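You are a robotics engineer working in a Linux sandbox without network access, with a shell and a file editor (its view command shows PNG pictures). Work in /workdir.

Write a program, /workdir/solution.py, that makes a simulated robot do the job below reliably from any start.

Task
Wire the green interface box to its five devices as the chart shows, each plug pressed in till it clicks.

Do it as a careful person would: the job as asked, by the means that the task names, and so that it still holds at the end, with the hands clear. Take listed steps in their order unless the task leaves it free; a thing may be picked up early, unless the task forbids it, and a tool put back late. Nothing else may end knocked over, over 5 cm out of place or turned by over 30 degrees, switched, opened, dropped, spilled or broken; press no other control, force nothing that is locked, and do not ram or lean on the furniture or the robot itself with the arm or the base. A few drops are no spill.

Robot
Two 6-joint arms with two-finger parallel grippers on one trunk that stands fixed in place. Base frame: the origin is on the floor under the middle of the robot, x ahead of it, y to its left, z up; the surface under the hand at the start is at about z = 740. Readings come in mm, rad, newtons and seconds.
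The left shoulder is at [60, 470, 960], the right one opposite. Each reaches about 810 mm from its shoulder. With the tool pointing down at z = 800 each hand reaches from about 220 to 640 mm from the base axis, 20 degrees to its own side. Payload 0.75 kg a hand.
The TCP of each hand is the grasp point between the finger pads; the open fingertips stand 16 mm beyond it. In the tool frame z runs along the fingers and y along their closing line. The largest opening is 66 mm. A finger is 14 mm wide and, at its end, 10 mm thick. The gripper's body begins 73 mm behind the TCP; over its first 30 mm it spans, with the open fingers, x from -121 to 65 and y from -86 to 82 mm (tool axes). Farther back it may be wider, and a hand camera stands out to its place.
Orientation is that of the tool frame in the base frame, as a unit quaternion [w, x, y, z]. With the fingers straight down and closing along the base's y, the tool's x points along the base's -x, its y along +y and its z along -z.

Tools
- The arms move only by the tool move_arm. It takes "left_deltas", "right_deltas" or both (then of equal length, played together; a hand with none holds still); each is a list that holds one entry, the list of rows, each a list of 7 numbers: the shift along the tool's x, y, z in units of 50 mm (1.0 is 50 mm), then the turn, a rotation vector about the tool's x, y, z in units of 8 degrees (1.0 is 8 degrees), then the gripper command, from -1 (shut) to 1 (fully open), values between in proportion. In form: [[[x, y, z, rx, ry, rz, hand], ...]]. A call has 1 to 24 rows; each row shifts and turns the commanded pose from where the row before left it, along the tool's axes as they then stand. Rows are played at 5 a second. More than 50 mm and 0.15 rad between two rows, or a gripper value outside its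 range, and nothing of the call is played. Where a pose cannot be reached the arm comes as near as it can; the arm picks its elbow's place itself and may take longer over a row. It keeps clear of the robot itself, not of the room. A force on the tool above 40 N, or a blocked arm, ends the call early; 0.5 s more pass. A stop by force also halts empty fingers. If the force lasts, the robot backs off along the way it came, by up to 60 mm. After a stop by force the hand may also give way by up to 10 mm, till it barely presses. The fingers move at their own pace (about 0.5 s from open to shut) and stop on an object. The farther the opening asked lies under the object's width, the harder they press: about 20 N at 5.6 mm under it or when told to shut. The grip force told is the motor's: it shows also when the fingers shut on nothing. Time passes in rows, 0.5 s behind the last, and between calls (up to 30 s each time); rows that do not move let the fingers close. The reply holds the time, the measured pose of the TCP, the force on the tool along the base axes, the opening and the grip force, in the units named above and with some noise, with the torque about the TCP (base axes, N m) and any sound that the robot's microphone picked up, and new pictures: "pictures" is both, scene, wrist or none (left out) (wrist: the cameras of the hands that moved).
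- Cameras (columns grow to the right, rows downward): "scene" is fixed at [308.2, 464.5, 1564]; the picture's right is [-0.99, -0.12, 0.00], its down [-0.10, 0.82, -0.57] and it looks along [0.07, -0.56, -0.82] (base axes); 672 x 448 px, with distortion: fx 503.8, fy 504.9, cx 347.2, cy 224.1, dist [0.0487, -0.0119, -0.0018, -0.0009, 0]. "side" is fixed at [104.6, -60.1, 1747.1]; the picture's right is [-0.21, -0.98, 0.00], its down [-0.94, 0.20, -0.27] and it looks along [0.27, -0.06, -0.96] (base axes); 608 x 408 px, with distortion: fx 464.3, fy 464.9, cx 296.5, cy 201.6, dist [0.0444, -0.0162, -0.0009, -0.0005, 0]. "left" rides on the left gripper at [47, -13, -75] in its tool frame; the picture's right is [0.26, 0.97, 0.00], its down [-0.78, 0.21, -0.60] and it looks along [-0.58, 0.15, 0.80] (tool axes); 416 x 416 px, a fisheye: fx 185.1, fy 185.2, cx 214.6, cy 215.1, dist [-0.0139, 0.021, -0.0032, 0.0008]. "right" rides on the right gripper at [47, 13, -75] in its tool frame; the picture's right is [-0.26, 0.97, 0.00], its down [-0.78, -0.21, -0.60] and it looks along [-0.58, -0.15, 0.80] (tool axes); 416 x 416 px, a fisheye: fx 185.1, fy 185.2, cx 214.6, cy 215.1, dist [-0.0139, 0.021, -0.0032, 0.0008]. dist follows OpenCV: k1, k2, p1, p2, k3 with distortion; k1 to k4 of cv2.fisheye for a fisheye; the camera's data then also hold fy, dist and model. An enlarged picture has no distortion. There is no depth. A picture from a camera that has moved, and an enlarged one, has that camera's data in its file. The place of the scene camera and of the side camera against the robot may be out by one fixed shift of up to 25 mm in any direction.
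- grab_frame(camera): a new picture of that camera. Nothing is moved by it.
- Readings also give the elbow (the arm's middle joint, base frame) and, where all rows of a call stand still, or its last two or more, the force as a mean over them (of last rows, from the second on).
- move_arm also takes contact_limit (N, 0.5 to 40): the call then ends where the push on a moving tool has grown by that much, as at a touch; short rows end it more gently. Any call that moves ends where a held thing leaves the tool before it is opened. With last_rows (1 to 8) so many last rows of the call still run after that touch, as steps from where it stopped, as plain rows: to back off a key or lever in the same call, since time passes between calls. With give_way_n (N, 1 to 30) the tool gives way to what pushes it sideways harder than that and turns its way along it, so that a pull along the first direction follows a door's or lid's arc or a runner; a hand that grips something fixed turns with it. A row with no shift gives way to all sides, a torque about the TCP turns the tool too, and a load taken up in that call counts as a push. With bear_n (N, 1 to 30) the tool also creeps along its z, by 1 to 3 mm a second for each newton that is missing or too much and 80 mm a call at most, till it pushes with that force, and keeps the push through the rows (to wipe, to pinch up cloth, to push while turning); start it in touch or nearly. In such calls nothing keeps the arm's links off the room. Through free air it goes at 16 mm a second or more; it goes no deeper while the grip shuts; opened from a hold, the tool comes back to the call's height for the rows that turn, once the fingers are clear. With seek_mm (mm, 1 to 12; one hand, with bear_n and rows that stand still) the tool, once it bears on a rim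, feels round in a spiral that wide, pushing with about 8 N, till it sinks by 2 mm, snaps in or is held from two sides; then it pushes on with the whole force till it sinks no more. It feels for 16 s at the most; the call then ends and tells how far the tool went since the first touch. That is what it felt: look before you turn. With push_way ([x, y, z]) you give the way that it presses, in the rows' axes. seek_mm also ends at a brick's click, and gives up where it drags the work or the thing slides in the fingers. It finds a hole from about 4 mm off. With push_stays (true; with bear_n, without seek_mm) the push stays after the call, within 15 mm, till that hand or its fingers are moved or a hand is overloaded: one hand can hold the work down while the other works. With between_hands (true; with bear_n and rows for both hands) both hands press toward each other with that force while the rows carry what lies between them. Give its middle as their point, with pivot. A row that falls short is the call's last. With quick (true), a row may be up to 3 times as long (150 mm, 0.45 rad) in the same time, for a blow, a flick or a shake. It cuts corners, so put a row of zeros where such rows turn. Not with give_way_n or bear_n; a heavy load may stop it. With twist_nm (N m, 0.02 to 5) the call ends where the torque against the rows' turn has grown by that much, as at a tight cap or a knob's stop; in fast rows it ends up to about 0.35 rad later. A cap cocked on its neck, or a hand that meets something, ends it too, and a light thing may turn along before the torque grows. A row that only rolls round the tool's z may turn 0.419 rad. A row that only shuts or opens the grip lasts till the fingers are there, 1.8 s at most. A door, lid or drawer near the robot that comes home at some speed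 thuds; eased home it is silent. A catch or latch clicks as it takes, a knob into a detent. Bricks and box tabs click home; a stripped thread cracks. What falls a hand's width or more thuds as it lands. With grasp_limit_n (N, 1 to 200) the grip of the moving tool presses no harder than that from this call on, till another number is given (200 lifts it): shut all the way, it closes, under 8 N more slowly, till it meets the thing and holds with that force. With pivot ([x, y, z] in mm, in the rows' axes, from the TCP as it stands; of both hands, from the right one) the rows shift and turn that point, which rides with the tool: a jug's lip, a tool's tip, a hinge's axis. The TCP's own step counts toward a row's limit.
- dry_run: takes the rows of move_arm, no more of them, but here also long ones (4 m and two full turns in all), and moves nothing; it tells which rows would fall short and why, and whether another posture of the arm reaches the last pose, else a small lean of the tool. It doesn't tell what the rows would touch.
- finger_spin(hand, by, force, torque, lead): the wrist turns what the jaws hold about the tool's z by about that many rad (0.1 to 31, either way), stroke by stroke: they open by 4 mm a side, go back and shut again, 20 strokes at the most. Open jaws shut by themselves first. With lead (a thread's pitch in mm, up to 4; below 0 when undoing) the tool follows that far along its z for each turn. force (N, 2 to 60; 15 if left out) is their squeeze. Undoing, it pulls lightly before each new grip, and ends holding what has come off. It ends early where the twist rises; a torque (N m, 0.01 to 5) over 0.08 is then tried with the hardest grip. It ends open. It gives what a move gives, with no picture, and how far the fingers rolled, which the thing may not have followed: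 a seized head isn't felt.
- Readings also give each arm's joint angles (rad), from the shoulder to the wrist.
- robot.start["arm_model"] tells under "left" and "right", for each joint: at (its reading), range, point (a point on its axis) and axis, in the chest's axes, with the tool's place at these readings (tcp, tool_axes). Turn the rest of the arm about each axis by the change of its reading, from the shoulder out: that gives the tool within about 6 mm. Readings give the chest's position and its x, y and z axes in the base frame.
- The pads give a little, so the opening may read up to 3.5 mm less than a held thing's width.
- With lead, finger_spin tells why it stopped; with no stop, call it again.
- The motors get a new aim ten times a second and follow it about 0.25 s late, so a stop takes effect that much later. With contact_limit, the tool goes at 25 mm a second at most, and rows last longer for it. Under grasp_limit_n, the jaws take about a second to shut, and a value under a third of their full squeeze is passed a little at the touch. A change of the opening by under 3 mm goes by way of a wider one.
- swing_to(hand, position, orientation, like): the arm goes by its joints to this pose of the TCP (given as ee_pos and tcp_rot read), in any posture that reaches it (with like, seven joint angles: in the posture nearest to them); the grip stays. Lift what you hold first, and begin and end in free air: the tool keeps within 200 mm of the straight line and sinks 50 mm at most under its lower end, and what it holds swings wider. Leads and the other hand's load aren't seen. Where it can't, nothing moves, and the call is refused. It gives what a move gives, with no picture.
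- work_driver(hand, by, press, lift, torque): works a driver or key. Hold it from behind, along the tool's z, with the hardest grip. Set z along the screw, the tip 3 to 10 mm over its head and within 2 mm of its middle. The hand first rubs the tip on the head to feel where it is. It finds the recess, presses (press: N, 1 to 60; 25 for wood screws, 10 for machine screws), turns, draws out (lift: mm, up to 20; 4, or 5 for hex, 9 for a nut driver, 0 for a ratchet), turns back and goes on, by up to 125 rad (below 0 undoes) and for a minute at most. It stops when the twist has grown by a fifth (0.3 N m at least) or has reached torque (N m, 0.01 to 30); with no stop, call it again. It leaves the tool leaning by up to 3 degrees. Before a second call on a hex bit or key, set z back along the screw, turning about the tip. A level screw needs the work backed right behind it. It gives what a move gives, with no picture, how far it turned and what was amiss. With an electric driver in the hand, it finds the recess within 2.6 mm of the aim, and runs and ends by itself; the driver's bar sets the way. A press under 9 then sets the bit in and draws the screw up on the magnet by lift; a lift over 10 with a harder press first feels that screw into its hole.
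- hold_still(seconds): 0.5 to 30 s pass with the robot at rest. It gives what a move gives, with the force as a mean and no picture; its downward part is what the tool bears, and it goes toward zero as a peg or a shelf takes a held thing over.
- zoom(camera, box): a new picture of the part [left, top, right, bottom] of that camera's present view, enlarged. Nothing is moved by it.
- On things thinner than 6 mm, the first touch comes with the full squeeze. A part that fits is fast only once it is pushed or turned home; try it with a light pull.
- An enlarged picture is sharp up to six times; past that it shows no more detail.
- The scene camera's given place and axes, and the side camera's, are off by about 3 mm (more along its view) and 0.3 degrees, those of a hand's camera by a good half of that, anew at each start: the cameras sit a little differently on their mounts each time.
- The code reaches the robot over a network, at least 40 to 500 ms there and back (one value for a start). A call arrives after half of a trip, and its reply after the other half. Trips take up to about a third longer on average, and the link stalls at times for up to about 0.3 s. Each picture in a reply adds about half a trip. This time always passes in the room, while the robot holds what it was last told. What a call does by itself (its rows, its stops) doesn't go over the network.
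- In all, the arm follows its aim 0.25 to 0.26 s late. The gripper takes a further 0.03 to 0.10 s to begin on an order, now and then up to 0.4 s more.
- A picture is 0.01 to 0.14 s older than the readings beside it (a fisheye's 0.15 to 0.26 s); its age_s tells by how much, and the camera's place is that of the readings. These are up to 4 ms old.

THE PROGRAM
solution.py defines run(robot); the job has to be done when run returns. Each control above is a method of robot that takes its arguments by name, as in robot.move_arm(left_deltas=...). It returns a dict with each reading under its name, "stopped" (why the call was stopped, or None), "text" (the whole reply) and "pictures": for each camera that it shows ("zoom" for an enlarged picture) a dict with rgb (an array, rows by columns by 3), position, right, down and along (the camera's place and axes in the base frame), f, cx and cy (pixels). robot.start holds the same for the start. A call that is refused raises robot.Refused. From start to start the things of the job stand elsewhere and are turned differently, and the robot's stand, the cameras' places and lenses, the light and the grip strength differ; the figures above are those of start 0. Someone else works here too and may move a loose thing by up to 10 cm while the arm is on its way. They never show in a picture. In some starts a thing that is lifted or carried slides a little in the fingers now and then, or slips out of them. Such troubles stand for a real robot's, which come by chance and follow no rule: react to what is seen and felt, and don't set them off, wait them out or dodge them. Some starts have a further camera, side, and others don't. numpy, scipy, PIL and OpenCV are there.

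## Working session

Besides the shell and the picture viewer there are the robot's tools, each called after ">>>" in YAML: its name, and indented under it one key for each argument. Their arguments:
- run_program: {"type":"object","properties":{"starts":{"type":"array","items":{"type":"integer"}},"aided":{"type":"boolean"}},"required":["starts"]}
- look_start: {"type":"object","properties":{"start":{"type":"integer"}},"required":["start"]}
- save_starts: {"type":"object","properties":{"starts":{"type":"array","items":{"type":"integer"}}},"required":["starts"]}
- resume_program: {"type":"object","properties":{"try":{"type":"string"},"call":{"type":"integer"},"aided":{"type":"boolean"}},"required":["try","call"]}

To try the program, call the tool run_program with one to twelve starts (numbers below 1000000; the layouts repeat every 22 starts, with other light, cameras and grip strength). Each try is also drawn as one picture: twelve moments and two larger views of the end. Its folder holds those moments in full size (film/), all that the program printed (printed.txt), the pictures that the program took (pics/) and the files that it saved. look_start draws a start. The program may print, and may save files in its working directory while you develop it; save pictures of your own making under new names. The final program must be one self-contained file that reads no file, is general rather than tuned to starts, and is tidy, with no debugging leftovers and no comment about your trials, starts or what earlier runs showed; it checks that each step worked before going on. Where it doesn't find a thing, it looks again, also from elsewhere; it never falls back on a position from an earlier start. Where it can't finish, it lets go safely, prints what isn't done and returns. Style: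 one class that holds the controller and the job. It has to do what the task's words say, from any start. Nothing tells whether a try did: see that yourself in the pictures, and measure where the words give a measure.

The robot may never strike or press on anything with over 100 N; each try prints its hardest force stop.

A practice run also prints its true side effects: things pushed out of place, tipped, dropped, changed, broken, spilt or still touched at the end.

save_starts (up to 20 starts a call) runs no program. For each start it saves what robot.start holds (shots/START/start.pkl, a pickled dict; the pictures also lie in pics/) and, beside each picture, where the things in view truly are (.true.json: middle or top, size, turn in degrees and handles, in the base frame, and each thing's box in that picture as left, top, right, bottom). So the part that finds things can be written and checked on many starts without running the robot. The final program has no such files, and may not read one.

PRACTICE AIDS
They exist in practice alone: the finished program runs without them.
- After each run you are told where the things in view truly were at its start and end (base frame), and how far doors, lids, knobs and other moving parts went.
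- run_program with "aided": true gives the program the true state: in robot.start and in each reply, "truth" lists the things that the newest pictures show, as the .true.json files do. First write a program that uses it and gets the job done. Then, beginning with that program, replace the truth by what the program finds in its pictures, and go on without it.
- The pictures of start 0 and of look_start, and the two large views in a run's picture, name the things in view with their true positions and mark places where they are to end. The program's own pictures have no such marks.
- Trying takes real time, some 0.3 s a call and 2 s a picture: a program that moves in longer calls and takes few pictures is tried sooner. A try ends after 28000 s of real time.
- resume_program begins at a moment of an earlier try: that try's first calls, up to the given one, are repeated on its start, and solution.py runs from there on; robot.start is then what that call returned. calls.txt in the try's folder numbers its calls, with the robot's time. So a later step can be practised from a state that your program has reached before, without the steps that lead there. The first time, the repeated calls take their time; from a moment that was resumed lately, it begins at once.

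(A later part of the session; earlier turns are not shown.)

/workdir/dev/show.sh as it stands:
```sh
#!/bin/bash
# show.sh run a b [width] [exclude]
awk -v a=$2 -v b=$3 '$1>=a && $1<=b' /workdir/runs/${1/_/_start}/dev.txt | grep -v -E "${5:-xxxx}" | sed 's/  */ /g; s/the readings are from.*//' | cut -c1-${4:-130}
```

```bash
cd /workdir/dev; python3 s.py 021 | cut -c1-200 | sed 's/ h[0-9]*,[0-9]*,2[678]//g'
```

```text
== 021_start44
31 blue l(451,146,90)t21l-8 h31,29,22 r(452,-430,-90) >wire+ >p3+
145 red l(427,238,90) h30,30,29 r(387,-340,-98) >p1x+ >crash+
270 green l(349,251,90) h29,30,29 r(352,-326,-90) >flow+ >p5+
378 yellow l(373,152,90) h29,31,29 r(374,-428,-90) h30,26,29 >gas+ >p2+
493 black r(300,-441,-90) h28,26,30 >warning+
556 black !no hand can take black plug
600 black !no hand can take black plug
644 black r(526,-322,-83) !black is no longer where it was seen
690 black r(526,-322,-83) !black is no longer where it was seen
736 black !no hand can take black plug
780 black !no hand can take black plug
824 black r(522,-322,-90) !black is no longer where it was seen
870 black r(527,-323,-83) !black is no longer where it was seen
916 black !no hand can take black plug
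960 black r(526,-322,-83) !black is no longer where it was seen
1006 check
== 021_start49
31 red4 yel4 blu13 black r(278,-286,-90) >warning+
141 blu17 black r(349,-35,112) >p4xx+
260 blu12 yellow l(301,58,98)t21l-8s-17 h33,27,23 r(361,-513,-83) >gas+ >p2+
402 blu14 green l(210,65,90)l8s50 r(230,-512,-90)l-8s-17 >flow+ >p5+
559 blu12 red r(359,-333,-112)t21s17 h35,29,22 l(314,219,112) h28,27,29 >crash+ >p1+
712 blue l(409,134,82)s-17 r(394,-439,-83)l8 >wire+ >p3x+
853 check
== 021_start51
31 yel5 bla12 blue l(463,187,90)t21 h31,28,22 r(424,-384,-98) >wire+ >p3+
163 yel5 bla17 green r(280,-282,-90) h30,34,29 l(286,292,90) >p5+ >flow+
291 yel5 bla20 red l(368,224,112) h30,35,29 r(381,-340,-105) >p1+ >crash+
417 yel5 black r(329,-199,-105) h30,34,29 >warning+
485 black r(453,89,98)l-8 >p4+
541 yellow l(344,347,90) h29,31,29 r(391,-227,-90) >gas+ >p2+
646 check
== 021_start52
31 red13 bla24 blue l(452,308,90) h29,30,29 r(456,-266,-90) h30,32,29 >wire+ >p3+
171 red12 bla25 green r(283,-259,-90) l(290,316,90) h29,31,29 >p5+ >flow+ !swing_to was refused: it found no way there; nothing moved
310 red14 bla24 yellow l(368,208,75) h28,36,29 r(453,-355,-75) h29,32,29 >gas+ >p2+
442 red l(394,313,98) h29,31,29 r(397,-261,-90) h28,31,29 >p1+ >crash+
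549 black l(350,280,90) h28,31,30 r(356,-295,-90) h28,31,30 >p4+ >warning+
660 check
== 021_start53
31 red12 yel4 blue l(403,146,90)t21 h30,23,22 r(402,-428,-90) >wire+ >p3+
174 red10 yel3 green l(214,167,90)l8s50 !arm was stopped in row 3 (left hand): held thing left tool; 
227 red12 yel3 green l(207,193,105)s34 r(241,-375,-90)l-8s-17 >flow+ >p5+
370 red11 yel3 black r(338,-341,-105) >warningx+
467 yel20 black r(306,-96,120) h27,24,32 >p4+
535 yellow l(359,144,82) r(325,-428,-90) >gas+ >p2+
647 red l(362,79,90)t21l-8s-17 h30,26,22 r(427,-487,-67) >p1+ >crash+
761 check
== 021_start58
31 red8 yel7 bla10 gre20 blue l(283,194,142) r(457,-317,-90) >wire+ >p3+
160 red l(450,399,90)l-8 r(433,-172,-90)t21 h32,23,22 >p1+ >crash+
272 yellow l(373,316,90) h29,28,29 r(376,-259,-90) >gas+ >p2+
381 black l(316,369,98) h29,28,29 r(330,-202,-98) h30,26,29 >p4+ >warning+
489 green l(301,283,90) h28,29,29 r(321,-288,-75) >flow+ !swing_to was refused: it found no way there; nothing moved >p5+
606 check
== 021_start62
31 bla11 blue l(454,306,90) h29,26,29 r(457,-267,-90) >wire+ >p3+
158 bla12 green l(290,223,90) h28,26,29 r(296,-346,-90) >flow+ >p5+
285 bla10 red l(397,303,90) h30,20,21 r(424,-265,-90) >p1+ >crash+
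415 black l(415,378,82) h29,27,30 r(337,-189,-98) >p4+ >warning+
537 yellow l(378,177,90) r(374,-399,-90) >gas+ >p2+
650 check
== 021_start65
31 red8 yel9 black l(398,300,82) h30,24,29 r(340,-270,-98) >p4+ >warning+
158 red8 yel11 green l(304,349,90) r(286,-222,-90) >flow+ >p5+
300 red7 yel12 blue r(440,-423,-90)s17 l(384,144,105)t21 h30,25,21 >p3+ >wire+
446 yellow l(402,193,90) r(388,-380,-90) >gas+ >p2+
559 red l(445,329,82) r(400,-243,-90) >p1+ >crash+
675 check
```

View /workdir/runs/021_start44/film.png

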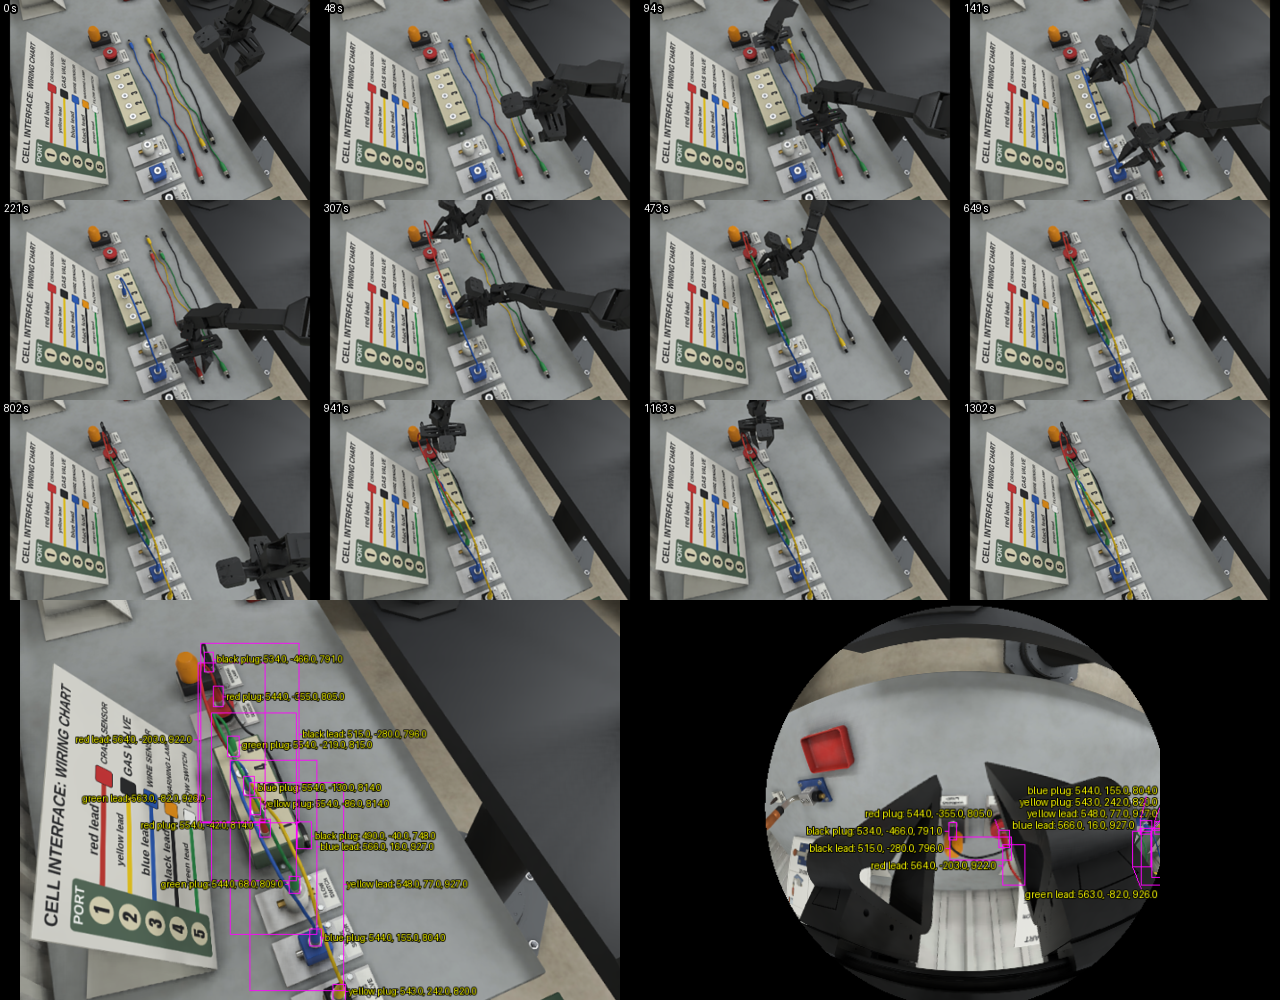

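```bash
cd /workdir/dev; ./show.sh 021_53 196 226 260 'miss'; ./show.sh 021_58 560 575 200 'miss|fit_'
```

```text
198 swin r p [ 361. -219. 960.2] F [-6, -6, -2] w 26.4
200 LEAD green
200 PICK left green [214. 166.6] 90 cost 4.5 [0.9 0.6 1.4 0.2 1.5 0.2]
201 swin r p [ 323.2 -440.2 993.3] F [7, 2, 2] w 26.4
203 swin l p [262.9 114.7 847.9] F [-6, 9, 1] w 26.6
205 find_plugs #57 gre71(213,166,90)
206 fit_plug #58 q0.81 at [211.5 165.7 748.7] d[-1.7 -0.7 1.3] turn 3.7 pitch -1
207 move l p [243. 122.1 808. ] F [2, 0, 3] w 53.4
207 STYLE t27l8s50
208 fit_plug #59 q0.82 at [211.3 165.3 748.3] d[-0.3 -0.4 -0.4] turn 0.3 pitch -1
209 move l p [226.3 127.5 777.5] F [2, 0, 4] w 53.4
210 fit_plug #60 q0.84 at [211.2 164.8 748.2] d[-0.1 -0.5 -0. ] turn 0.1 pitch -1
211 move l p [222.9 127.6 766.3] F [1, 1, 3] w 53.4
212 move l p [222.7 127.4 764.5] F [5, -7, -1] w 53.6
213 move l p [222.5 127.7 764.6] F [4, -6, 0] w 53.3
214 move l p [221.3 128.3 764.6] F [2, 0, 9] w 53.3
215 move l p [222.4 127.3 765.2] F [-4, 7, 3] w 53.6
215 SANK 8.7
216 move l p [222.8 126. 764.7] F [-2, 1, 1] w 20.3
217 move l p [221.8 128.3 765.7] F [-2, 2, 1] w 20.3
218 move l p [221.2 128.6 762.3] F [1, -2, 4] w 20.3
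219 move l p [222.5 126.9 763.1] F [-2, 2, 2] w 20.3
219 SANK 6.9
220 move l p [224.1 126.7 764.1] F [-1, 3, 4] w 10.6
221 move l p [225.9 125.9 770.5] F [-1, 2, 3] w 0.0 stopped in row 3 (left hand): the held thing left the tool; the commanded pose is now the measured one
221 SETBACK the arm was stopped in row 3 (left hand): the held thing left the tool; the commanded pose is now the measured one
222 move l p [226.4 124.8 770.7] F [-3, 1, -3] w 0.0
223 move l p [227. 124.2 770.5] F [0, 0, -3] w 27.1
224 move l p [243.6 116.2 798.6] F [0, 0, -5] w 27.1
225 move l p [278.9 104.2 900.4] F [0, 0, -5] w 27.1
226 swin l p [321.6 438.5 992.9] F [6, -2, 2] w 27.1
560 move l p [536.5 220.2 824.3] F [6, -4, 12] w 13.7
561 move l p [536.4 220.2 823.6] F [4, -2, 16] w 13.7
562 move l p [535.5 220.1 819.8] F [5, -4, 11] w 13.7 heard: snap
563 GAUGE across [-0.1 -0.3] h -10.2 tilt [0.9 2.1] held [27.3 -0.9 29.8] 30.7
563 PRESSED True
564 move l p [535.4 219.8 819.9] F [-2, 2, -3] w 13.7
565 move l p [535.3 220.4 819.7] F [-1, 1, -1] w 26.5
566 move l p [510.9 222. 834.6] F [7, -5, -7] w 26.5
567 move l p [439.3 219.4 906.2] F [5, -6, -6] w 26.5
568 SETBACK swing_to was refused: it found no way there; nothing moved
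569 move l p [439.1 219.1 906. ] F [-1, 1, 1] w 26.5
570 move l p [439.1 219.1 906. ] F [-2, 1, 1] w 26.5
571 move l p [414. 220.1 917.9] F [6, -6, -5] w 26.5
572 move l p [343.2 221.6 987.4] F [5, -6, -4] w 26.5
573 swin l p [317.8 440.2 987.5] F [0, -1, -5] w 26.5
574 INSERT right 8 port 5
575 find_socket_again #160 [-2.2 5.6]
```

```bash
cd /workdir; wc -l src/*.py; cat build.sh; cat src/a_geometry.py
```

```text
  162 src/a_geometry.py
  443 src/b_vision.py
  820 src/c_job.py
   99 src/z_dev.py
 1524 total
#!/bin/bash
# build.sh final | dev [run call]
cd /workdir; cat src/a_geometry.py src/b_vision.py src/c_job.py > solution.py
if [ "$1" = dev ]; then
  if [ -n "$2" ]; then echo "RESUME = ('$2', $3)" >> solution.py; else echo "RESUME = None" >> solution.py; fi
  echo "SURVEY = ${SURVEY:-False}" >> solution.py
  cat src/z_dev.py >> solution.py
fi
python3 -m py_compile solution.py
"""Wire the green interface box to its five devices as the chart shows.

Each plug is taken off the bench with the fingers leaning toward its tip, so that the hand's camera
sees the nose. It is turned upright, led into its socket by sight and pressed till it clicks.
Lengths are in mm and angles in rad; a pose is a 4 x 4 matrix in the base frame.
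"""
from contextlib import suppress
from itertools import combinations, permutations, product
from operator import itemgetter

import cv2
import numpy as np
from numpy.linalg import inv, norm
from scipy.optimize import least_squares
from scipy.spatial.transform import Rotation

BENCH = 740.0
UP = np.array([0.0, 0.0, 1.0])
SIDE = {'left': 1, 'right': -1}
DEG = np.pi / 180
cost_of = itemgetter(0)

# The arms. Joint vectors leave out the readings' third entry, which never moves.
JOINT_LOW = np.array([-3.054, -1.815, 0.035, -3.054, -1.833, -3.054])
JOINT_HIGH = np.array([3.054, 1.222, 3.107, 3.054, 2.199, 3.054])
STIFFNESS = np.array([140, 230, 200, 45, 130, 20]) * 1e3    # N mm / rad
DEAD_BAND = np.array([10, 26, 15, 8, 4, 12]) * 1e-3         # command lost to friction at a reversal
ZERO_ERROR = np.array([0.8, 0.6, 0.6, 3, 2.5, 3.5]) * DEG   # how far a joint's reading may be out
LEVER = np.array([600, 600, 450, 150, 220, 40])             # rough travel of a held plug per rad
STAND_FRONT = 173.0                                         # the arms keep their hands ahead of this x
HAND_OUTLINE = np.array(                                    # finger roots, rail, camera and housing, tool frame
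    [(x, y, z) for x in (-16, 0, 16) for y, z in ((30, -25), (-30, -25), (40, -45), (-40, -45))]
    + [(x, y, -73) for x in (-22, 0, 22) for y in np.linspace(-86, 86, 13)]
    + [(x, y, z) for x, z in ((45, -73), (65, -73), (-60, -80), (-80, -80), (-100, -84), (-121, -88)) for y in (-22, 0, 22)])

# A plug: distances from the tip and radii. A socket: a metal ring round a dark hole.
NOSE_END, COLLAR_END, BODY_END, TAIL_END = 11.2, 22.2, 42.5, 53.0
NOSE_RADIUS, COLLAR_RADIUS, BODY_RADIUS, TAIL_RADIUS = 4.15, 7.5, 7.35, 4.2
GRIP_AT = 33.0
TILTS_TO_PLUG, TILTS_TO_MOVE = (27, 21), (27, 18, 9, 0, -9)     # degrees that the fingers slant toward the tip
CLICKS = {'snap', 'click'}
USUAL_HOLD = np.array([29.5, 0, 26.0]), np.array([np.cos(27 * DEG), 0, np.sin(27 * DEG)])   # tip and axis, tool frame
RING_RADIUS, HOLE_RADIUS, RING_HEIGHT = 10.9, 4.6, 2.8
PORT_PITCH = 44.0
PORTS = [f'port {number}' for number in range(1, 6)]
SOCKET_HEIGHT = {'gas valve': 65, 'wire sensor': 50, 'flow switch': 55, 'crash sensor': 51,
                 'warning lamp': 37, **dict.fromkeys(PORTS, 59)}

SIGN_COLOUR = {'gas valve': 'black', 'wire sensor': 'blue', 'flow switch': 'white', 'crash sensor': 'red',
               'warning lamp': 'orange'}
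HUE = {'red': (0, 16), 'orange': (33, 12), 'yellow': (55, 18), 'green': (135, 32), 'blue': (218, 32)}
TINT = {'red': (1, -.5, -.5), 'yellow': (.5, .5, -1), 'blue': (-.8, -.2, 1), 'green': (-.7, 1, -.3),
        'black': (-.33, -.33, -.33)}


# ---------------------------------------------------------------- geometry

def unit(v):
    return np.asarray(v, float) / max(norm(v), 1e-9)


def flat(v):
    return np.array([v[0], v[1], 0.0])


def across(v, axis):
    """The part of a vector that is square to an axis."""
    return v - axis * (v @ axis)


def heading(angle):
    return np.array([np.cos(angle), np.sin(angle), 0.0])


def angle_between(a, b):
    return np.arctan2(norm(np.cross(a, b)), np.dot(a, b))


def ramp(value, zero, one):
    return np.clip((value - zero) / (one - zero), 0, 1)


def rotation(vector):
    return Rotation.from_rotvec(vector).as_matrix()


def rotation_vector(matrix):
    return Rotation.from_matrix(matrix).as_rotvec()


def align(a, b):
    """The smallest rotation that turns direction a into direction b."""
    return rotation(unit(np.cross(a, b)) * angle_between(a, b))


def about_y(angle):
    c, s = np.cos(angle), np.sin(angle)
    return np.array([[c, 0, s], [0, 1, 0], [-s, 0, c]])


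def about_z(angle):
    c, s = np.cos(angle), np.sin(angle)
    return np.array([[c, -s, 0], [s, c, 0], [0, 0, 1]])


def pose(turn, position):
    out = np.eye(4)
    out[:3, :3], out[:3, 3] = turn, position
    return out


def shifted(frame, shift):
    return pose(frame[:3, :3], frame[:3, 3] + shift)


def place(frame, points):
    return points @ frame[:3, :3].T + frame[:3, 3]


def facing(yaw, dip):
    """Tool axes with the fingers pointing `dip` below the level heading `yaw`, the camera beneath."""
    return about_z(yaw) @ about_y(np.pi / 2 + dip)


def forward(hand, q):
    sign = -SIDE[hand]
    swivel = about_z(sign * q[0])
    forearm = swivel @ about_y(q[1] + q[2])
    wrist = [60, 470 * SIDE[hand], 960] + swivel @ about_y(q[1]) @ [60, 0, 300] + 300 * forearm[:, 2]
    tool = forearm @ about_z(sign * q[3]) @ about_y(q[4]) @ about_z(sign * q[5])
    return pose(tool, wrist + 199.7 * tool[:, 2])


def postures(hand, tool):
    """Joint angles for a tool pose, with the wrist bent either way. Too far, the arm is stretched."""
    sign = -SIDE[hand]
    wrist = tool[:3, 3] - 199.7 * tool[:3, 2] - [60, 470 * SIDE[hand], 960]
    upper, crank = np.hypot(60, 300), np.arctan2(60, 300)
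    bend = np.arccos(np.clip((wrist @ wrist - upper ** 2 - 300 ** 2) / (600 * upper), -1, 1))
    swivel = np.arctan2(wrist[1], wrist[0])
    lean = np.arctan2(norm(wrist[:2]), wrist[2]) - np.arctan2(300 * np.sin(bend), upper + 300 * np.cos(bend))
    m = (about_z(swivel) @ about_y(lean + bend)).T @ tool[:3, :3]
    return [np.array([sign * swivel, lean - crank, bend + crank, sign * np.arctan2(way * m[1, 2], way * m[0, 2]),
                      way * np.arccos(np.clip(m[2, 2], -1, 1)), sign * np.arctan2(way * m[2, 1], -way * m[2, 0])])
            for way in (1, -1)]


def posture_near(hand, tool, q):
    return min(postures(hand, tool), key=lambda other: abs(other - q).sum())


def yaw_of(tool):
    """The heading of a tool that stands as `facing` gives it."""
    return np.arctan2(-tool[0, 1], tool[1, 1])


def jacobian(hand, q):
    """Travel of the TCP per rad of each joint, 3 x 6."""
    here = forward(hand, q)[:3, 3]
    return np.array([(forward(hand, q + step)[:3, 3] - here) / 1e-4 for step in np.eye(6) * 1e-4]).T
```

```bash
cd /workdir; cat src/b_vision.py
```

```text
# ---------------------------------------------------------------- finding things in a picture

def project(picture, points):
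    rays = points - picture['position']
    x, y, z = rays @ picture['right'], rays @ picture['down'], rays @ picture['along']
    k = picture.get('dist')
    if picture.get('model') == 'fisheye':
        radius = np.hypot(x, y) + 1e-9
        angle = np.arctan2(radius, z)
        scale = angle * np.polyval([*k[::-1], 1], angle ** 2) / radius
    elif k is not None:
        scale = np.polyval([k[1], k[0], 1], (x * x + y * y) / z ** 2) / z
    else:
        scale = 1 / z
    return np.stack([picture['cx'] + picture['f'] * x * scale,
                     picture['cy'] + picture.get('fy', picture['f']) * y * scale], -1)


def camera_pose(picture):
    axes = np.array([picture['right'], picture['down'], picture['along']]).T
    return pose(Rotation.from_matrix(axes).as_matrix(), picture['position'])


def taken_from(picture, camera):
    """The same picture with its camera at another pose."""
    return dict(picture, right=camera[:3, 0], down=camera[:3, 1], along=camera[:3, 2], position=camera[:3, 3])


def sample(image, pixels):
    maps = pixels.astype(np.float32).reshape(-1, pixels.shape[-2], 2)
    values = cv2.remap(image, maps[..., 0], maps[..., 1], cv2.INTER_LINEAR, borderMode=cv2.BORDER_REPLICATE)
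    return values.reshape(pixels.shape[:-1] + image.shape[2:])


def inside(picture, pixels):
    rows, columns = picture['rgb'].shape[:2]
    return ((pixels > 1) & (pixels < [columns - 2, rows - 2])).all(-1)


def onto_level(eye, point, height):
    """Where the line of sight through a point meets a level plane."""
    return eye + (point - eye) * (height - eye[2]) / (point[2] - eye[2])


def view_of(picture, points):
    """The colours at a grid of points, and which of them are in view."""
    pixels, rays = project(picture, points), points - picture['position']
    seen = (rays @ picture['along'] > 0.47 * norm(rays, axis=2)) & inside(picture, pixels)
    return sample(picture['rgb'].astype(np.float32), pixels), seen


def top_view(picture, centre, half, step):
    """A level patch as if seen from above: its points, their colours and which are in view."""
    xs, ys = (centre[i] + np.arange(-half[i], half[i], step) for i in (0, 1))
    points = np.stack(np.broadcast_arrays(xs[:, None], ys[None], centre[2]), -1)
    return points, *view_of(picture, points)


def grey_of(pixels):
    """The colour of the pale, dull background, against which all other colours are judged."""
    level = pixels.mean(1)
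    pale = pixels[(level >= 0.6 * np.percentile(level, 90)) & (pixels.min(1) >= 0.6 * pixels.max(1))]
    return np.median(pale if len(pale) else pixels, 0)


def colour_maps(image, grey):
    """For each colour name, how well each pixel bears it out (0 to 1)."""
    relative = ((image + 4) / (grey + 4)).astype(np.float32)
    hue, saturation, value = np.moveaxis(cv2.cvtColor(relative, cv2.COLOR_RGB2HSV), 2, 0)
    vivid = ramp(saturation, 0.2, 0.45) * ramp(value, 0.15, 0.3)
    maps = {name: vivid * ramp(abs((hue - middle + 180) % 360 - 180), 1.3 * width, 0.8 * width)
            for name, (middle, width) in HUE.items()}
    maps['black'] = ramp(value, 0.72, 0.45) * np.maximum(ramp(saturation, 0.5, 0.3), ramp(value, 0.3, 0.15))
    maps['dark'] = ramp(value, 0.85, 0.5) * np.maximum(ramp(saturation, 0.6, 0.4), ramp(value, 0.35, 0.2))
    maps['white'] = ramp(value, 0.7, 0.95) * ramp(saturation, 0.4, 0.25)
    return maps


def peaks(score, apart, least):
    """Indices of the local maxima of a map, best first."""
    top = (score >= cv2.dilate(score, np.ones((2 * apart + 1,) * 2))) & (score > least)
    return sorted(zip(*np.nonzero(top)), key=lambda index: -score[index])


def round_about(image, radius, count=8):
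    """Copies of an image, each holding the values at one spot on a circle round every pixel."""
    turns = np.arange(count) * 2 * np.pi / count
    return np.array([np.roll(image, (round(radius * np.cos(t)), round(radius * np.sin(t))), (0, 1)) for t in turns])


def ring_map(image, seen):
    """How much each pixel of a top view (1 mm a pixel) looks like the hole of a free socket."""
    grey = cv2.GaussianBlur(image.mean(2), (0, 0), 1.0)
    ring = np.sort(round_about(grey, 7.7, 12), 0)
    even = ramp(ring[1] / (ring[-2] + 1), 0.35, 0.7)
    hole = np.maximum(grey, round_about(grey, 2).mean(0))
    return np.maximum(ring[1] - hole, 0) / (ring[1] + 30) * even * round_about(seen, 10).all(0)


def find_sockets(picture, centre, half):
    """The free sockets in a picture, told apart by what surrounds them: name -> (score, place)."""
    points, image, seen = top_view(picture, centre, half, 1.0)
    if seen.sum() < 1000:
        return {}
    score, maps = ring_map(image, seen), colour_maps(image, grey_of(image[seen]))
    rings = peaks(score, 10, 0.2)[:25]
    rim = {name: np.sort(round_about(maps[name], 14, 12), 0)[3:].mean(0) for name in ('red', 'blue', 'black', 'white')}
    pale = [ring for ring in rings if rim['white'][ring] > 0.5]
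    found = dict(zip(PORTS, port_row(pale, score)))

    def area(values, ring, ahead, aside):
        row, column = ring
        return values[max(row + ahead[0], 0):row + ahead[1], max(column - aside, 0):column + aside].sum()

    brass = np.maximum(maps['orange'], maps['yellow'])
    for ring in rings:
        dome = area(maps['orange'], ring, (10, 100), 70) > 500
        looks = {'crash sensor': rim['red'][ring], 'wire sensor': rim['blue'][ring],
                 'warning lamp' if dome else 'gas valve': rim['black'][ring]}
        name = max(looks, key=looks.get)
        if looks[name] > 0.4 and (name != 'gas valve' or area(brass, ring, (-60, 25), 35) > 15):
            found.setdefault(name, ring)
    for ring in pale:
        apart = abs(np.array(list(found.values())).reshape(-1, 2) - ring)
        in_row = ((apart[:, 0] < 22) & (apart[:, 1] < 140)).any() and (apart.max(1) > 60).all()
        if in_row and score[ring] > 0.28 and area(brass, ring, (-60, 0), 35) > 15:
            found.setdefault('flow switch', ring)
    return {name: (score[ring], onto_level(picture['position'], points[ring], BENCH + SOCKET_HEIGHT[name]))
            for name, ring in found.items()}


def find_socket_again(picture, name, row, plugged):
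    """Likely places of one socket, judged also by the pattern it forms with its neighbours.

    row: the expected places of those sockets; plugged: the colours of the plugs that sit in some.
    """
    reach, middle, eye = 55, row[name], picture['position']
    _, image, seen = top_view(picture, middle, (130, 250), 1.0)
    if seen.sum() < 1000:
        return []
    rings, maps = ring_map(image, seen), colour_maps(image, grey_of(image[seen]))
    seen = round_about(seen, 10).all(0)

    def around(values, point):
        spot = (onto_level(eye, point, middle[2]) - middle)[:2] + [130, 250]
        return cv2.getRectSubPix(values.astype(np.float32), (2 * reach,) * 2, tuple(spot[::-1] - 0.5))

    rays = top_view(picture, middle, (reach, reach), 1.0)[0] - eye
    nearest = eye + rays * (rays @ (middle - eye) / (rays ** 2).sum(2))[..., None]
    own = around(rings, middle)
    total = np.minimum(own, 0.4) * 2.5 - (norm(nearest - middle, axis=2) / 25) ** 2
    for other, point in row.items():
        if other in plugged:
            point, evidence = point + 20 * UP, cv2.blur(maps[plugged[other]], (9, 9))
        else:
            evidence = np.minimum(rings, 0.4) * 2.5
        if other != name:
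            total += around((cv2.dilate(evidence, np.ones((13, 13))) - 0.4) * seen, point)
    spots = sorted(peaks(own, 4, 0.08), key=lambda spot: -total[spot] - own[spot])
    return [nearest[spot] for spot in spots if total[spot] > total[spots[0]] - 0.8][:3]


def port_row(rings, score):
    """The five evenly spaced rings that stand out best, from left to right as the robot sees them."""
    best, best_score = [], 0
    for first in rings:
        for last in rings:
            span = np.subtract(last, first)
            if abs(norm(span) / (4 * PORT_PITCH) - 1) < 0.2 and span[1] < -abs(span[0]):
                slots = first + np.outer(np.arange(5) / 4, span)
                gaps = norm(slots[:, None] - np.array(rings), axis=2)
                row = [rings[i] for i in gaps.argmin(1)]
                weakest = min(score[ring] for ring in row)
                if gaps.min(1).max() < 6 and weakest > best_score:
                    best, best_score = row, weakest
    return best


def find_plugs(picture, colours, centre, half, step=1.5):
    """Plugs lying at about the height of `centre`: colour -> [(score, tip, direction)], best first."""
    points, image, seen = top_view(picture, centre, half, step)
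    found = {colour: [] for colour in colours}
    if seen.sum() < 500:
        return found
    maps = colour_maps(image, grey_of(image[seen]))
    maps['yellow'] = np.maximum(maps['yellow'], 0.7 * maps['orange'])
    pad = int(45 / step)
    turns = np.arange(0, 360, 7.5) * DEG
    cos, sin = np.cos(turns) / step, np.sin(turns) / step

    def padded(values):
        return np.pad(cv2.GaussianBlur((values * seen).astype(np.float32), (0, 0), 1.2 / step), pad)

    def at(values, spots):
        return np.mean([values[pad + rows[:, None] + np.rint(s * cos - t * sin).astype(int),
                               pad + columns[:, None] + np.rint(s * sin + t * cos).astype(int)] for s, t in spots], 0)

    dark = padded(maps['dark'])
    for colour in colours:
        body, other = padded(maps[colour]), padded(1 - maps[colour])
        rows, columns = np.nonzero(cv2.blur(maps[colour] * seen, (int(12 / step),) * 2) > 0.6)
        if not len(rows):
            continue
        collar = [(16, -3), (16, 0), (16, 3)]
        score = (at(body, [(s, t) for s in (-9, -3, 3, 8) for t in (-4.5, 0, 4.5)])
                 * np.minimum(*(at(other, [(s, t) for s in (-12, -4, 4, 11)]) for t in (12, -12)))
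                 * at(other, collar) * (1 - 0.5 * at(dark, collar))
                 * (0.25 + 0.75 * at(dark, [(25, 0), (27, 0), (29, 0)]))
                 * (1 - 0.6 * at(dark, [(39, 0), (28, 10), (28, -10)]))
                 * (0.5 + 0.5 * at(body, [(-15, 0), (-24, 0)])))
        best = score.max(1)
        while best.max() > 0.15 and len(found[colour]) < 4:
            i = best.argmax()
            direction = heading(turns[score[i].argmax()])
            found[colour].append((float(best[i]), points[rows[i], columns[i]] + 32.5 * direction, direction))
            best[np.hypot(rows - rows[i], columns - columns[i]) * step < 25] = 0
    return found


def trace_lead(pictures, colour, start, end, reach):
    """The smoothest line between two points that keeps to a lead's colour, and how well that shows along it."""
    line, offsets = np.linspace(start, end, int(norm(end - start) / 1.5) + 2), np.arange(-reach, reach + 1.0)
    line[:, 2] = BENCH + 4
    grid = line[:, None] + np.outer(offsets, unit(np.cross(UP, end - start)))
    evidence, closest = np.zeros(grid.shape[:2]), np.full(grid.shape[:2], np.inf)
    for picture in pictures:
        image, seen = view_of(picture, grid)
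        distance = np.where(seen, norm(line - picture['position'], axis=1)[:, None], np.inf)
        if (distance < closest).any():
            values = cv2.blur(colour_maps(image, grey_of(image[seen]))[colour], (3, 1))
            evidence, closest = np.where(distance < closest, values, evidence), np.minimum(distance, closest)
    pinned, bending = (offsets / 6) ** 2, 0.08 * (offsets[:, None] - offsets) ** 2
    total, sources = -pinned, []
    for row in evidence:
        sources.append((total - bending).argmax(1))
        total = (total - bending).max(1) + row
    path = [(total - pinned).argmax()]
    for source in sources[:0:-1]:
        path.append(source[path[-1]])
    chosen = np.arange(len(line)), path[::-1]
    return grid[chosen], evidence[chosen]


def gaps_to(points, others):
    """For each point, how far it is from the nearest of the others, seen from above."""
    return norm(points[:, None, :2] - others[:, :2], axis=2).min(1)


def read_chart(picture, centre):
    """The chart's rows from the top down as (colour of the line, device at its end); none if they are unclear."""
    slant = np.array([np.sin(0.4), 0, np.cos(0.4)])
    points = centre + np.arange(180, -240, -1.5)[:, None, None] * slant + np.outer(np.arange(420, -420, -1.5), [0, 1, 0])
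    image, seen = view_of(picture, points)
    maps, lines = colour_maps(image, grey_of(image[seen])), {}
    for colour in TINT:
        mask = ((maps[colour] > 0.4) & seen).astype(np.uint8)
        thick = cv2.dilate(cv2.erode(mask, np.ones((13, 3))), np.ones((17, 5)))
        count, labels = cv2.connectedComponents(cv2.morphologyEx(mask * (1 - thick), cv2.MORPH_OPEN, np.ones((1, 15))))
        lines[colour] = []
        for label in range(1, count):
            rows, columns = np.nonzero(labels == label)
            if 50 < np.ptp(columns) < 150:
                lines[colour].append((columns.min(), columns.max(), rows[columns > columns.max() - 8].mean()))
    best, best_score = [], 0.4
    for choice in product(*lines.values()):
        starts, ends, rows = np.array(sorted(choice, key=itemgetter(2))).T
        steps = np.diff(rows)
        if steps.min() > max(0.75 * steps.max(), 15) and max(np.ptp(np.diff(starts)), np.ptp(np.diff(ends))) < 25:
            colours = sorted(lines, key=lambda colour: dict(zip(lines, choice))[colour][2])
            signs = [{device: cv2.getRectSubPix(maps[colour], (7, 7), (end + 10, row)).mean()
                      for device, colour in SIGN_COLOUR.items()} for end, row in zip(ends, rows)]
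            for devices in permutations(SIGN_COLOUR):
                score = min(sign[device] for sign, device in zip(signs, devices))
                if score > best_score:
                    best, best_score = list(zip(colours, devices)), score
    return best


# ---------------------------------------------------------------- measuring things by their edges
# An outline is (points, tangents, tints): a tint is the colour change expected across the edge,
# toward its left, or zeros where any change will do.

def seen_from(axis, toward):
    """Two directions across an axis, the first one facing the viewer."""
    front = unit(across(toward, axis))
    return front, np.cross(axis, front)


def arc(centre, front, side, radius, turns, tint):
    turns = np.asarray(turns)[:, None]
    return (centre + radius * (front * np.cos(turns) + side * np.sin(turns)),
            side * np.cos(turns) - front * np.sin(turns), np.tile(tint, (len(turns), 1)))


def plug_outline(tip, axis, eye, colour):
    tint, dark, anything = np.array(TINT[colour]), np.array(TINT['black']), np.zeros(3)
    front, side = seen_from(axis, eye - tip)
    parts = []
    for start, end, r0, r1, count, key in ((1.5, NOSE_END - 1.5, NOSE_RADIUS, NOSE_RADIUS, 10, dark),
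                                           (NOSE_END + 1, COLLAR_END - 1, COLLAR_RADIUS, COLLAR_RADIUS, 6, anything),
                                           (COLLAR_END + 2, BODY_END - 1, BODY_RADIUS, BODY_RADIUS, 8, tint),
                                           (BODY_END, TAIL_END, BODY_RADIUS, TAIL_RADIUS, 6, tint)):
        share = (np.arange(count)[:, None] + 0.5) / count
        near = np.clip((r0 + (r1 - r0) * ((tip - eye) @ axis - start) / (end - start)) / ((eye - tip) @ front), -.9, .9)
        for way in (1, -1):
            out = front * near + way * side * np.sqrt(1 - near ** 2)
            line = out * (r1 - r0) - axis * (end - start)
            parts.append((tip - start * axis + r0 * out + share * line,
                          np.tile(way * unit(line), (count, 1)), np.tile(key, (count, 1))))
    for at, radius, turns, key in ((0, NOSE_RADIUS - 0.7, np.linspace(-1.1, 1.1, 6), dark),
                                   (NOSE_END, COLLAR_RADIUS - 0.3, np.linspace(-.45, .45, 6), -dark),
                                   (NOSE_END, COLLAR_RADIUS - 0.3, [-1.15, -.95, -.75, .75, .95, 1.15], anything),
                                   (COLLAR_END, COLLAR_RADIUS, np.linspace(-1.2, 1.2, 14), tint),
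                                   (TAIL_END, TAIL_RADIUS, np.linspace(-1.1, 1.1, 4), anything)):
        parts.append(arc(tip - at * axis, front, side, radius, turns, key))
    return [np.vstack(column) for column in zip(*parts)]


def ring_outline(centre, normal, eye):
    front, side = seen_from(normal, eye - centre)
    turns, anything = np.arange(40) * np.pi / 20, np.zeros(3)
    parts = [arc(centre, front, side, RING_RADIUS, turns, anything),
             arc(centre, front, side, HOLE_RADIUS, turns[::2], anything),
             arc(centre - RING_HEIGHT * normal, front, side, RING_RADIUS, np.linspace(-1.3, 1.3, 14), anything)]
    return [np.vstack(column) for column in zip(*parts)]


def behind_plug(points, eye, tip, axis):
    """Which points a plug hides from the eye."""
    along = np.arange(0, TAIL_END, 1.5)
    balls = tip - np.outer(along, axis) - eye
    rays = (points - eye) / norm(points - eye, axis=1, keepdims=True)
    depth = rays @ balls.T
    gap = np.sqrt(np.maximum((balls ** 2).sum(1) - depth ** 2, 0))
    radius = np.where(along < NOSE_END + 3, NOSE_RADIUS, COLLAR_RADIUS) + 0.7
    return ((gap < radius) & (along > 1) & (depth < norm(points - eye, axis=1)[:, None] + 3)).any(1)


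def edge_strength(picture, pixels, normals, tints, blur):
    cache = picture.setdefault('gradients', {})
    if blur not in cache:
        tone = cv2.GaussianBlur(np.sqrt(picture['rgb'].astype(np.float32) + 12), (0, 0), blur)
        cache[blur] = [cv2.Sobel(tone, cv2.CV_32F, i, 1 - i, borderType=cv2.BORDER_REPLICATE)
                       * (2.5 * np.hypot(blur, 0.7) / 8) for i in (1, 0)]
    gx, gy = (sample(gradient, pixels) for gradient in cache[blur])
    nx, ny = normals[:, :1].astype(np.float32), normals[:, 1:].astype(np.float32)
    normal, along = gx * nx + gy * ny, gx * ny - gy * nx
    size = np.sqrt((normal ** 2).mean(-1))
    squareness = size ** 2 / (size ** 2 + 2 * (along ** 2).mean(-1) + 1e-6)
    strength = np.where(tints.any(1), (normal * tints.astype(np.float32)).sum(-1), size)
    return np.maximum(strength, 0) * squareness * inside(picture, pixels)


def linearised(picture, outline, x):
    """An outline in the picture: pixels, normals, tangents, tints, and pixels per unit of x."""
    points, tangents, tints = outline(x)
    pixels = project(picture, points)
    tangents = project(picture, points + 0.2 * tangents) - pixels
    tangents /= norm(tangents, axis=1, keepdims=True) + 1e-9
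    slopes = np.stack([(project(picture, outline(x + step)[0]) - pixels) / 0.01 for step in np.eye(len(x)) * 0.01])
    return pixels, np.c_[-tangents[:, 1], tangents[:, 0]], tangents, tints, slopes


def rough_fits(picture, outline, spread, keep=4):
    """A few distinct guesses for the outline's parameters, by a random search from coarse to fine."""
    random = np.random.default_rng(0)
    pixels, normals, _, tints, slopes = linearised(picture, outline, 0 * spread)
    outward = (slopes * normals).sum(2)
    metric = outward @ outward.T / len(pixels)
    guesses = random.normal(size=(3000, len(spread))) * spread
    for blur in (4, 2, 1.2):
        if blur < 4:
            scatter = inv(metric / (1.2 * blur) ** 2 + np.diag((0.6 * spread) ** -2))
            noise = random.multivariate_normal(0 * spread, scatter, 39 * len(guesses))
            guesses = np.vstack([guesses, np.repeat(guesses, 39, 0) + noise])
        strength = edge_strength(picture, pixels + np.tensordot(guesses, slopes, 1), normals, tints, blur)
        score = (strength / (strength + 0.5)).mean(1) - 0.004 * ((guesses / spread) ** 2).sum(1)
        guesses = guesses[np.argsort(-score)[:40]]
    kept = []
    for guess in guesses:
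        if len(kept) < keep and all((guess - other) @ metric @ (guess - other) > 4 for other in kept):
            kept.append(guess)
    return kept


def refined_fit(picture, outline, x, spread):
    """Draw an outline onto the nearest edges. Gives its parameters and the share of it borne out."""
    for reach in (4, 3, 2, 2):
        pixels, normals, tangents, tints, slopes = linearised(picture, outline, x)
        slopes, offsets = (slopes * normals).sum(2).T, np.arange(-reach - 0.5, reach + 0.6, 0.5)
        profile = sum(edge_strength(picture, pixels + normals * offsets[:, None, None] + k * tangents,
                                    normals, tints, 0.9) for k in (-1.5, 0, 1.5)).T / 3
        middle = profile[:, 1:-1]
        merit = ((middle >= profile[:, 2:]) & (middle > profile[:, :-2])) * np.sqrt(middle)
        best = (merit * np.exp(-0.5 * (offsets[1:-1] / (0.8 * reach)) ** 2)).argmax(1) + 1
        before, top, after = (profile[np.arange(len(best)), best + k] for k in (-1, 0, 1))
        hit = merit.max(1) > 0
        miss = offsets[best] + hit * 0.25 * (before - after) / np.minimum(before - 2 * top + after, -1e-6)
        trust, change = hit * ramp(top, 0.08, 0.55), 0 * x
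        for scale in (0.6, 0.4, 0.3, 0.3):
            weight = trust / (1 + ((miss - slopes @ change) / (scale * reach)) ** 2) ** 2 / 0.5
            change = np.linalg.solve(slopes.T @ (slopes * weight[:, None]) + np.diag(spread ** -2),
                                     slopes.T @ (weight * miss) - x / spread ** 2)
        x = x + change
    return x, float(np.mean(trust * np.exp(-0.5 * ((miss - slopes @ change) / 0.8) ** 2)))


def fit_shape(picture, shape, point, axis, spread, pivot=0.0, visible=None):
    """Refine the place and axis of a round shape. Gives both, and the quality of the fit (0 to 1).

    spread: how far off they may be: across the line of sight, along it, and in degrees toward the
    viewer and sideways. The shape is taken to turn about a point `pivot` back along its axis.
    """
    eye, middle = picture['position'], point - pivot * axis
    sight = unit(middle - eye)
    front, side = seen_from(axis, -sight)
    shifts, turns = np.array([side, np.cross(sight, side), sight]), np.array([front, side]) * DEG
    spread = np.array([spread[0], *spread], float)

    def state(x):
        new_axis = unit(axis + x[3:] @ turns)
        return middle + x[:3] @ shifts + pivot * new_axis, new_axis

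    def outline(x):
        return [column[mask] for column in shape(*state(x), eye)]

    points = shape(point, axis, eye)[0]
    mask = inside(picture, project(picture, points)) & (visible(points) if visible else True)
    if mask.sum() < 20:
        return point, axis, 0.0
    fits = [refined_fit(picture, outline, guess, spread) for guess in rough_fits(picture, outline, spread)]
    x, quality = max(fits, key=lambda fit: fit[1] - 0.003 * ((fit[0] / spread) ** 2).sum())
    return *state(x), quality


def fit_plug(picture, colour, tip, axis, spread, visible=None):
    return fit_shape(picture, lambda *view: plug_outline(*view, colour), tip, axis, spread, 26.0, visible)


def fit_ring(picture, centre, normal, spread, visible=None):
    return fit_shape(picture, ring_outline, centre, normal, spread, 0.0, visible)
```

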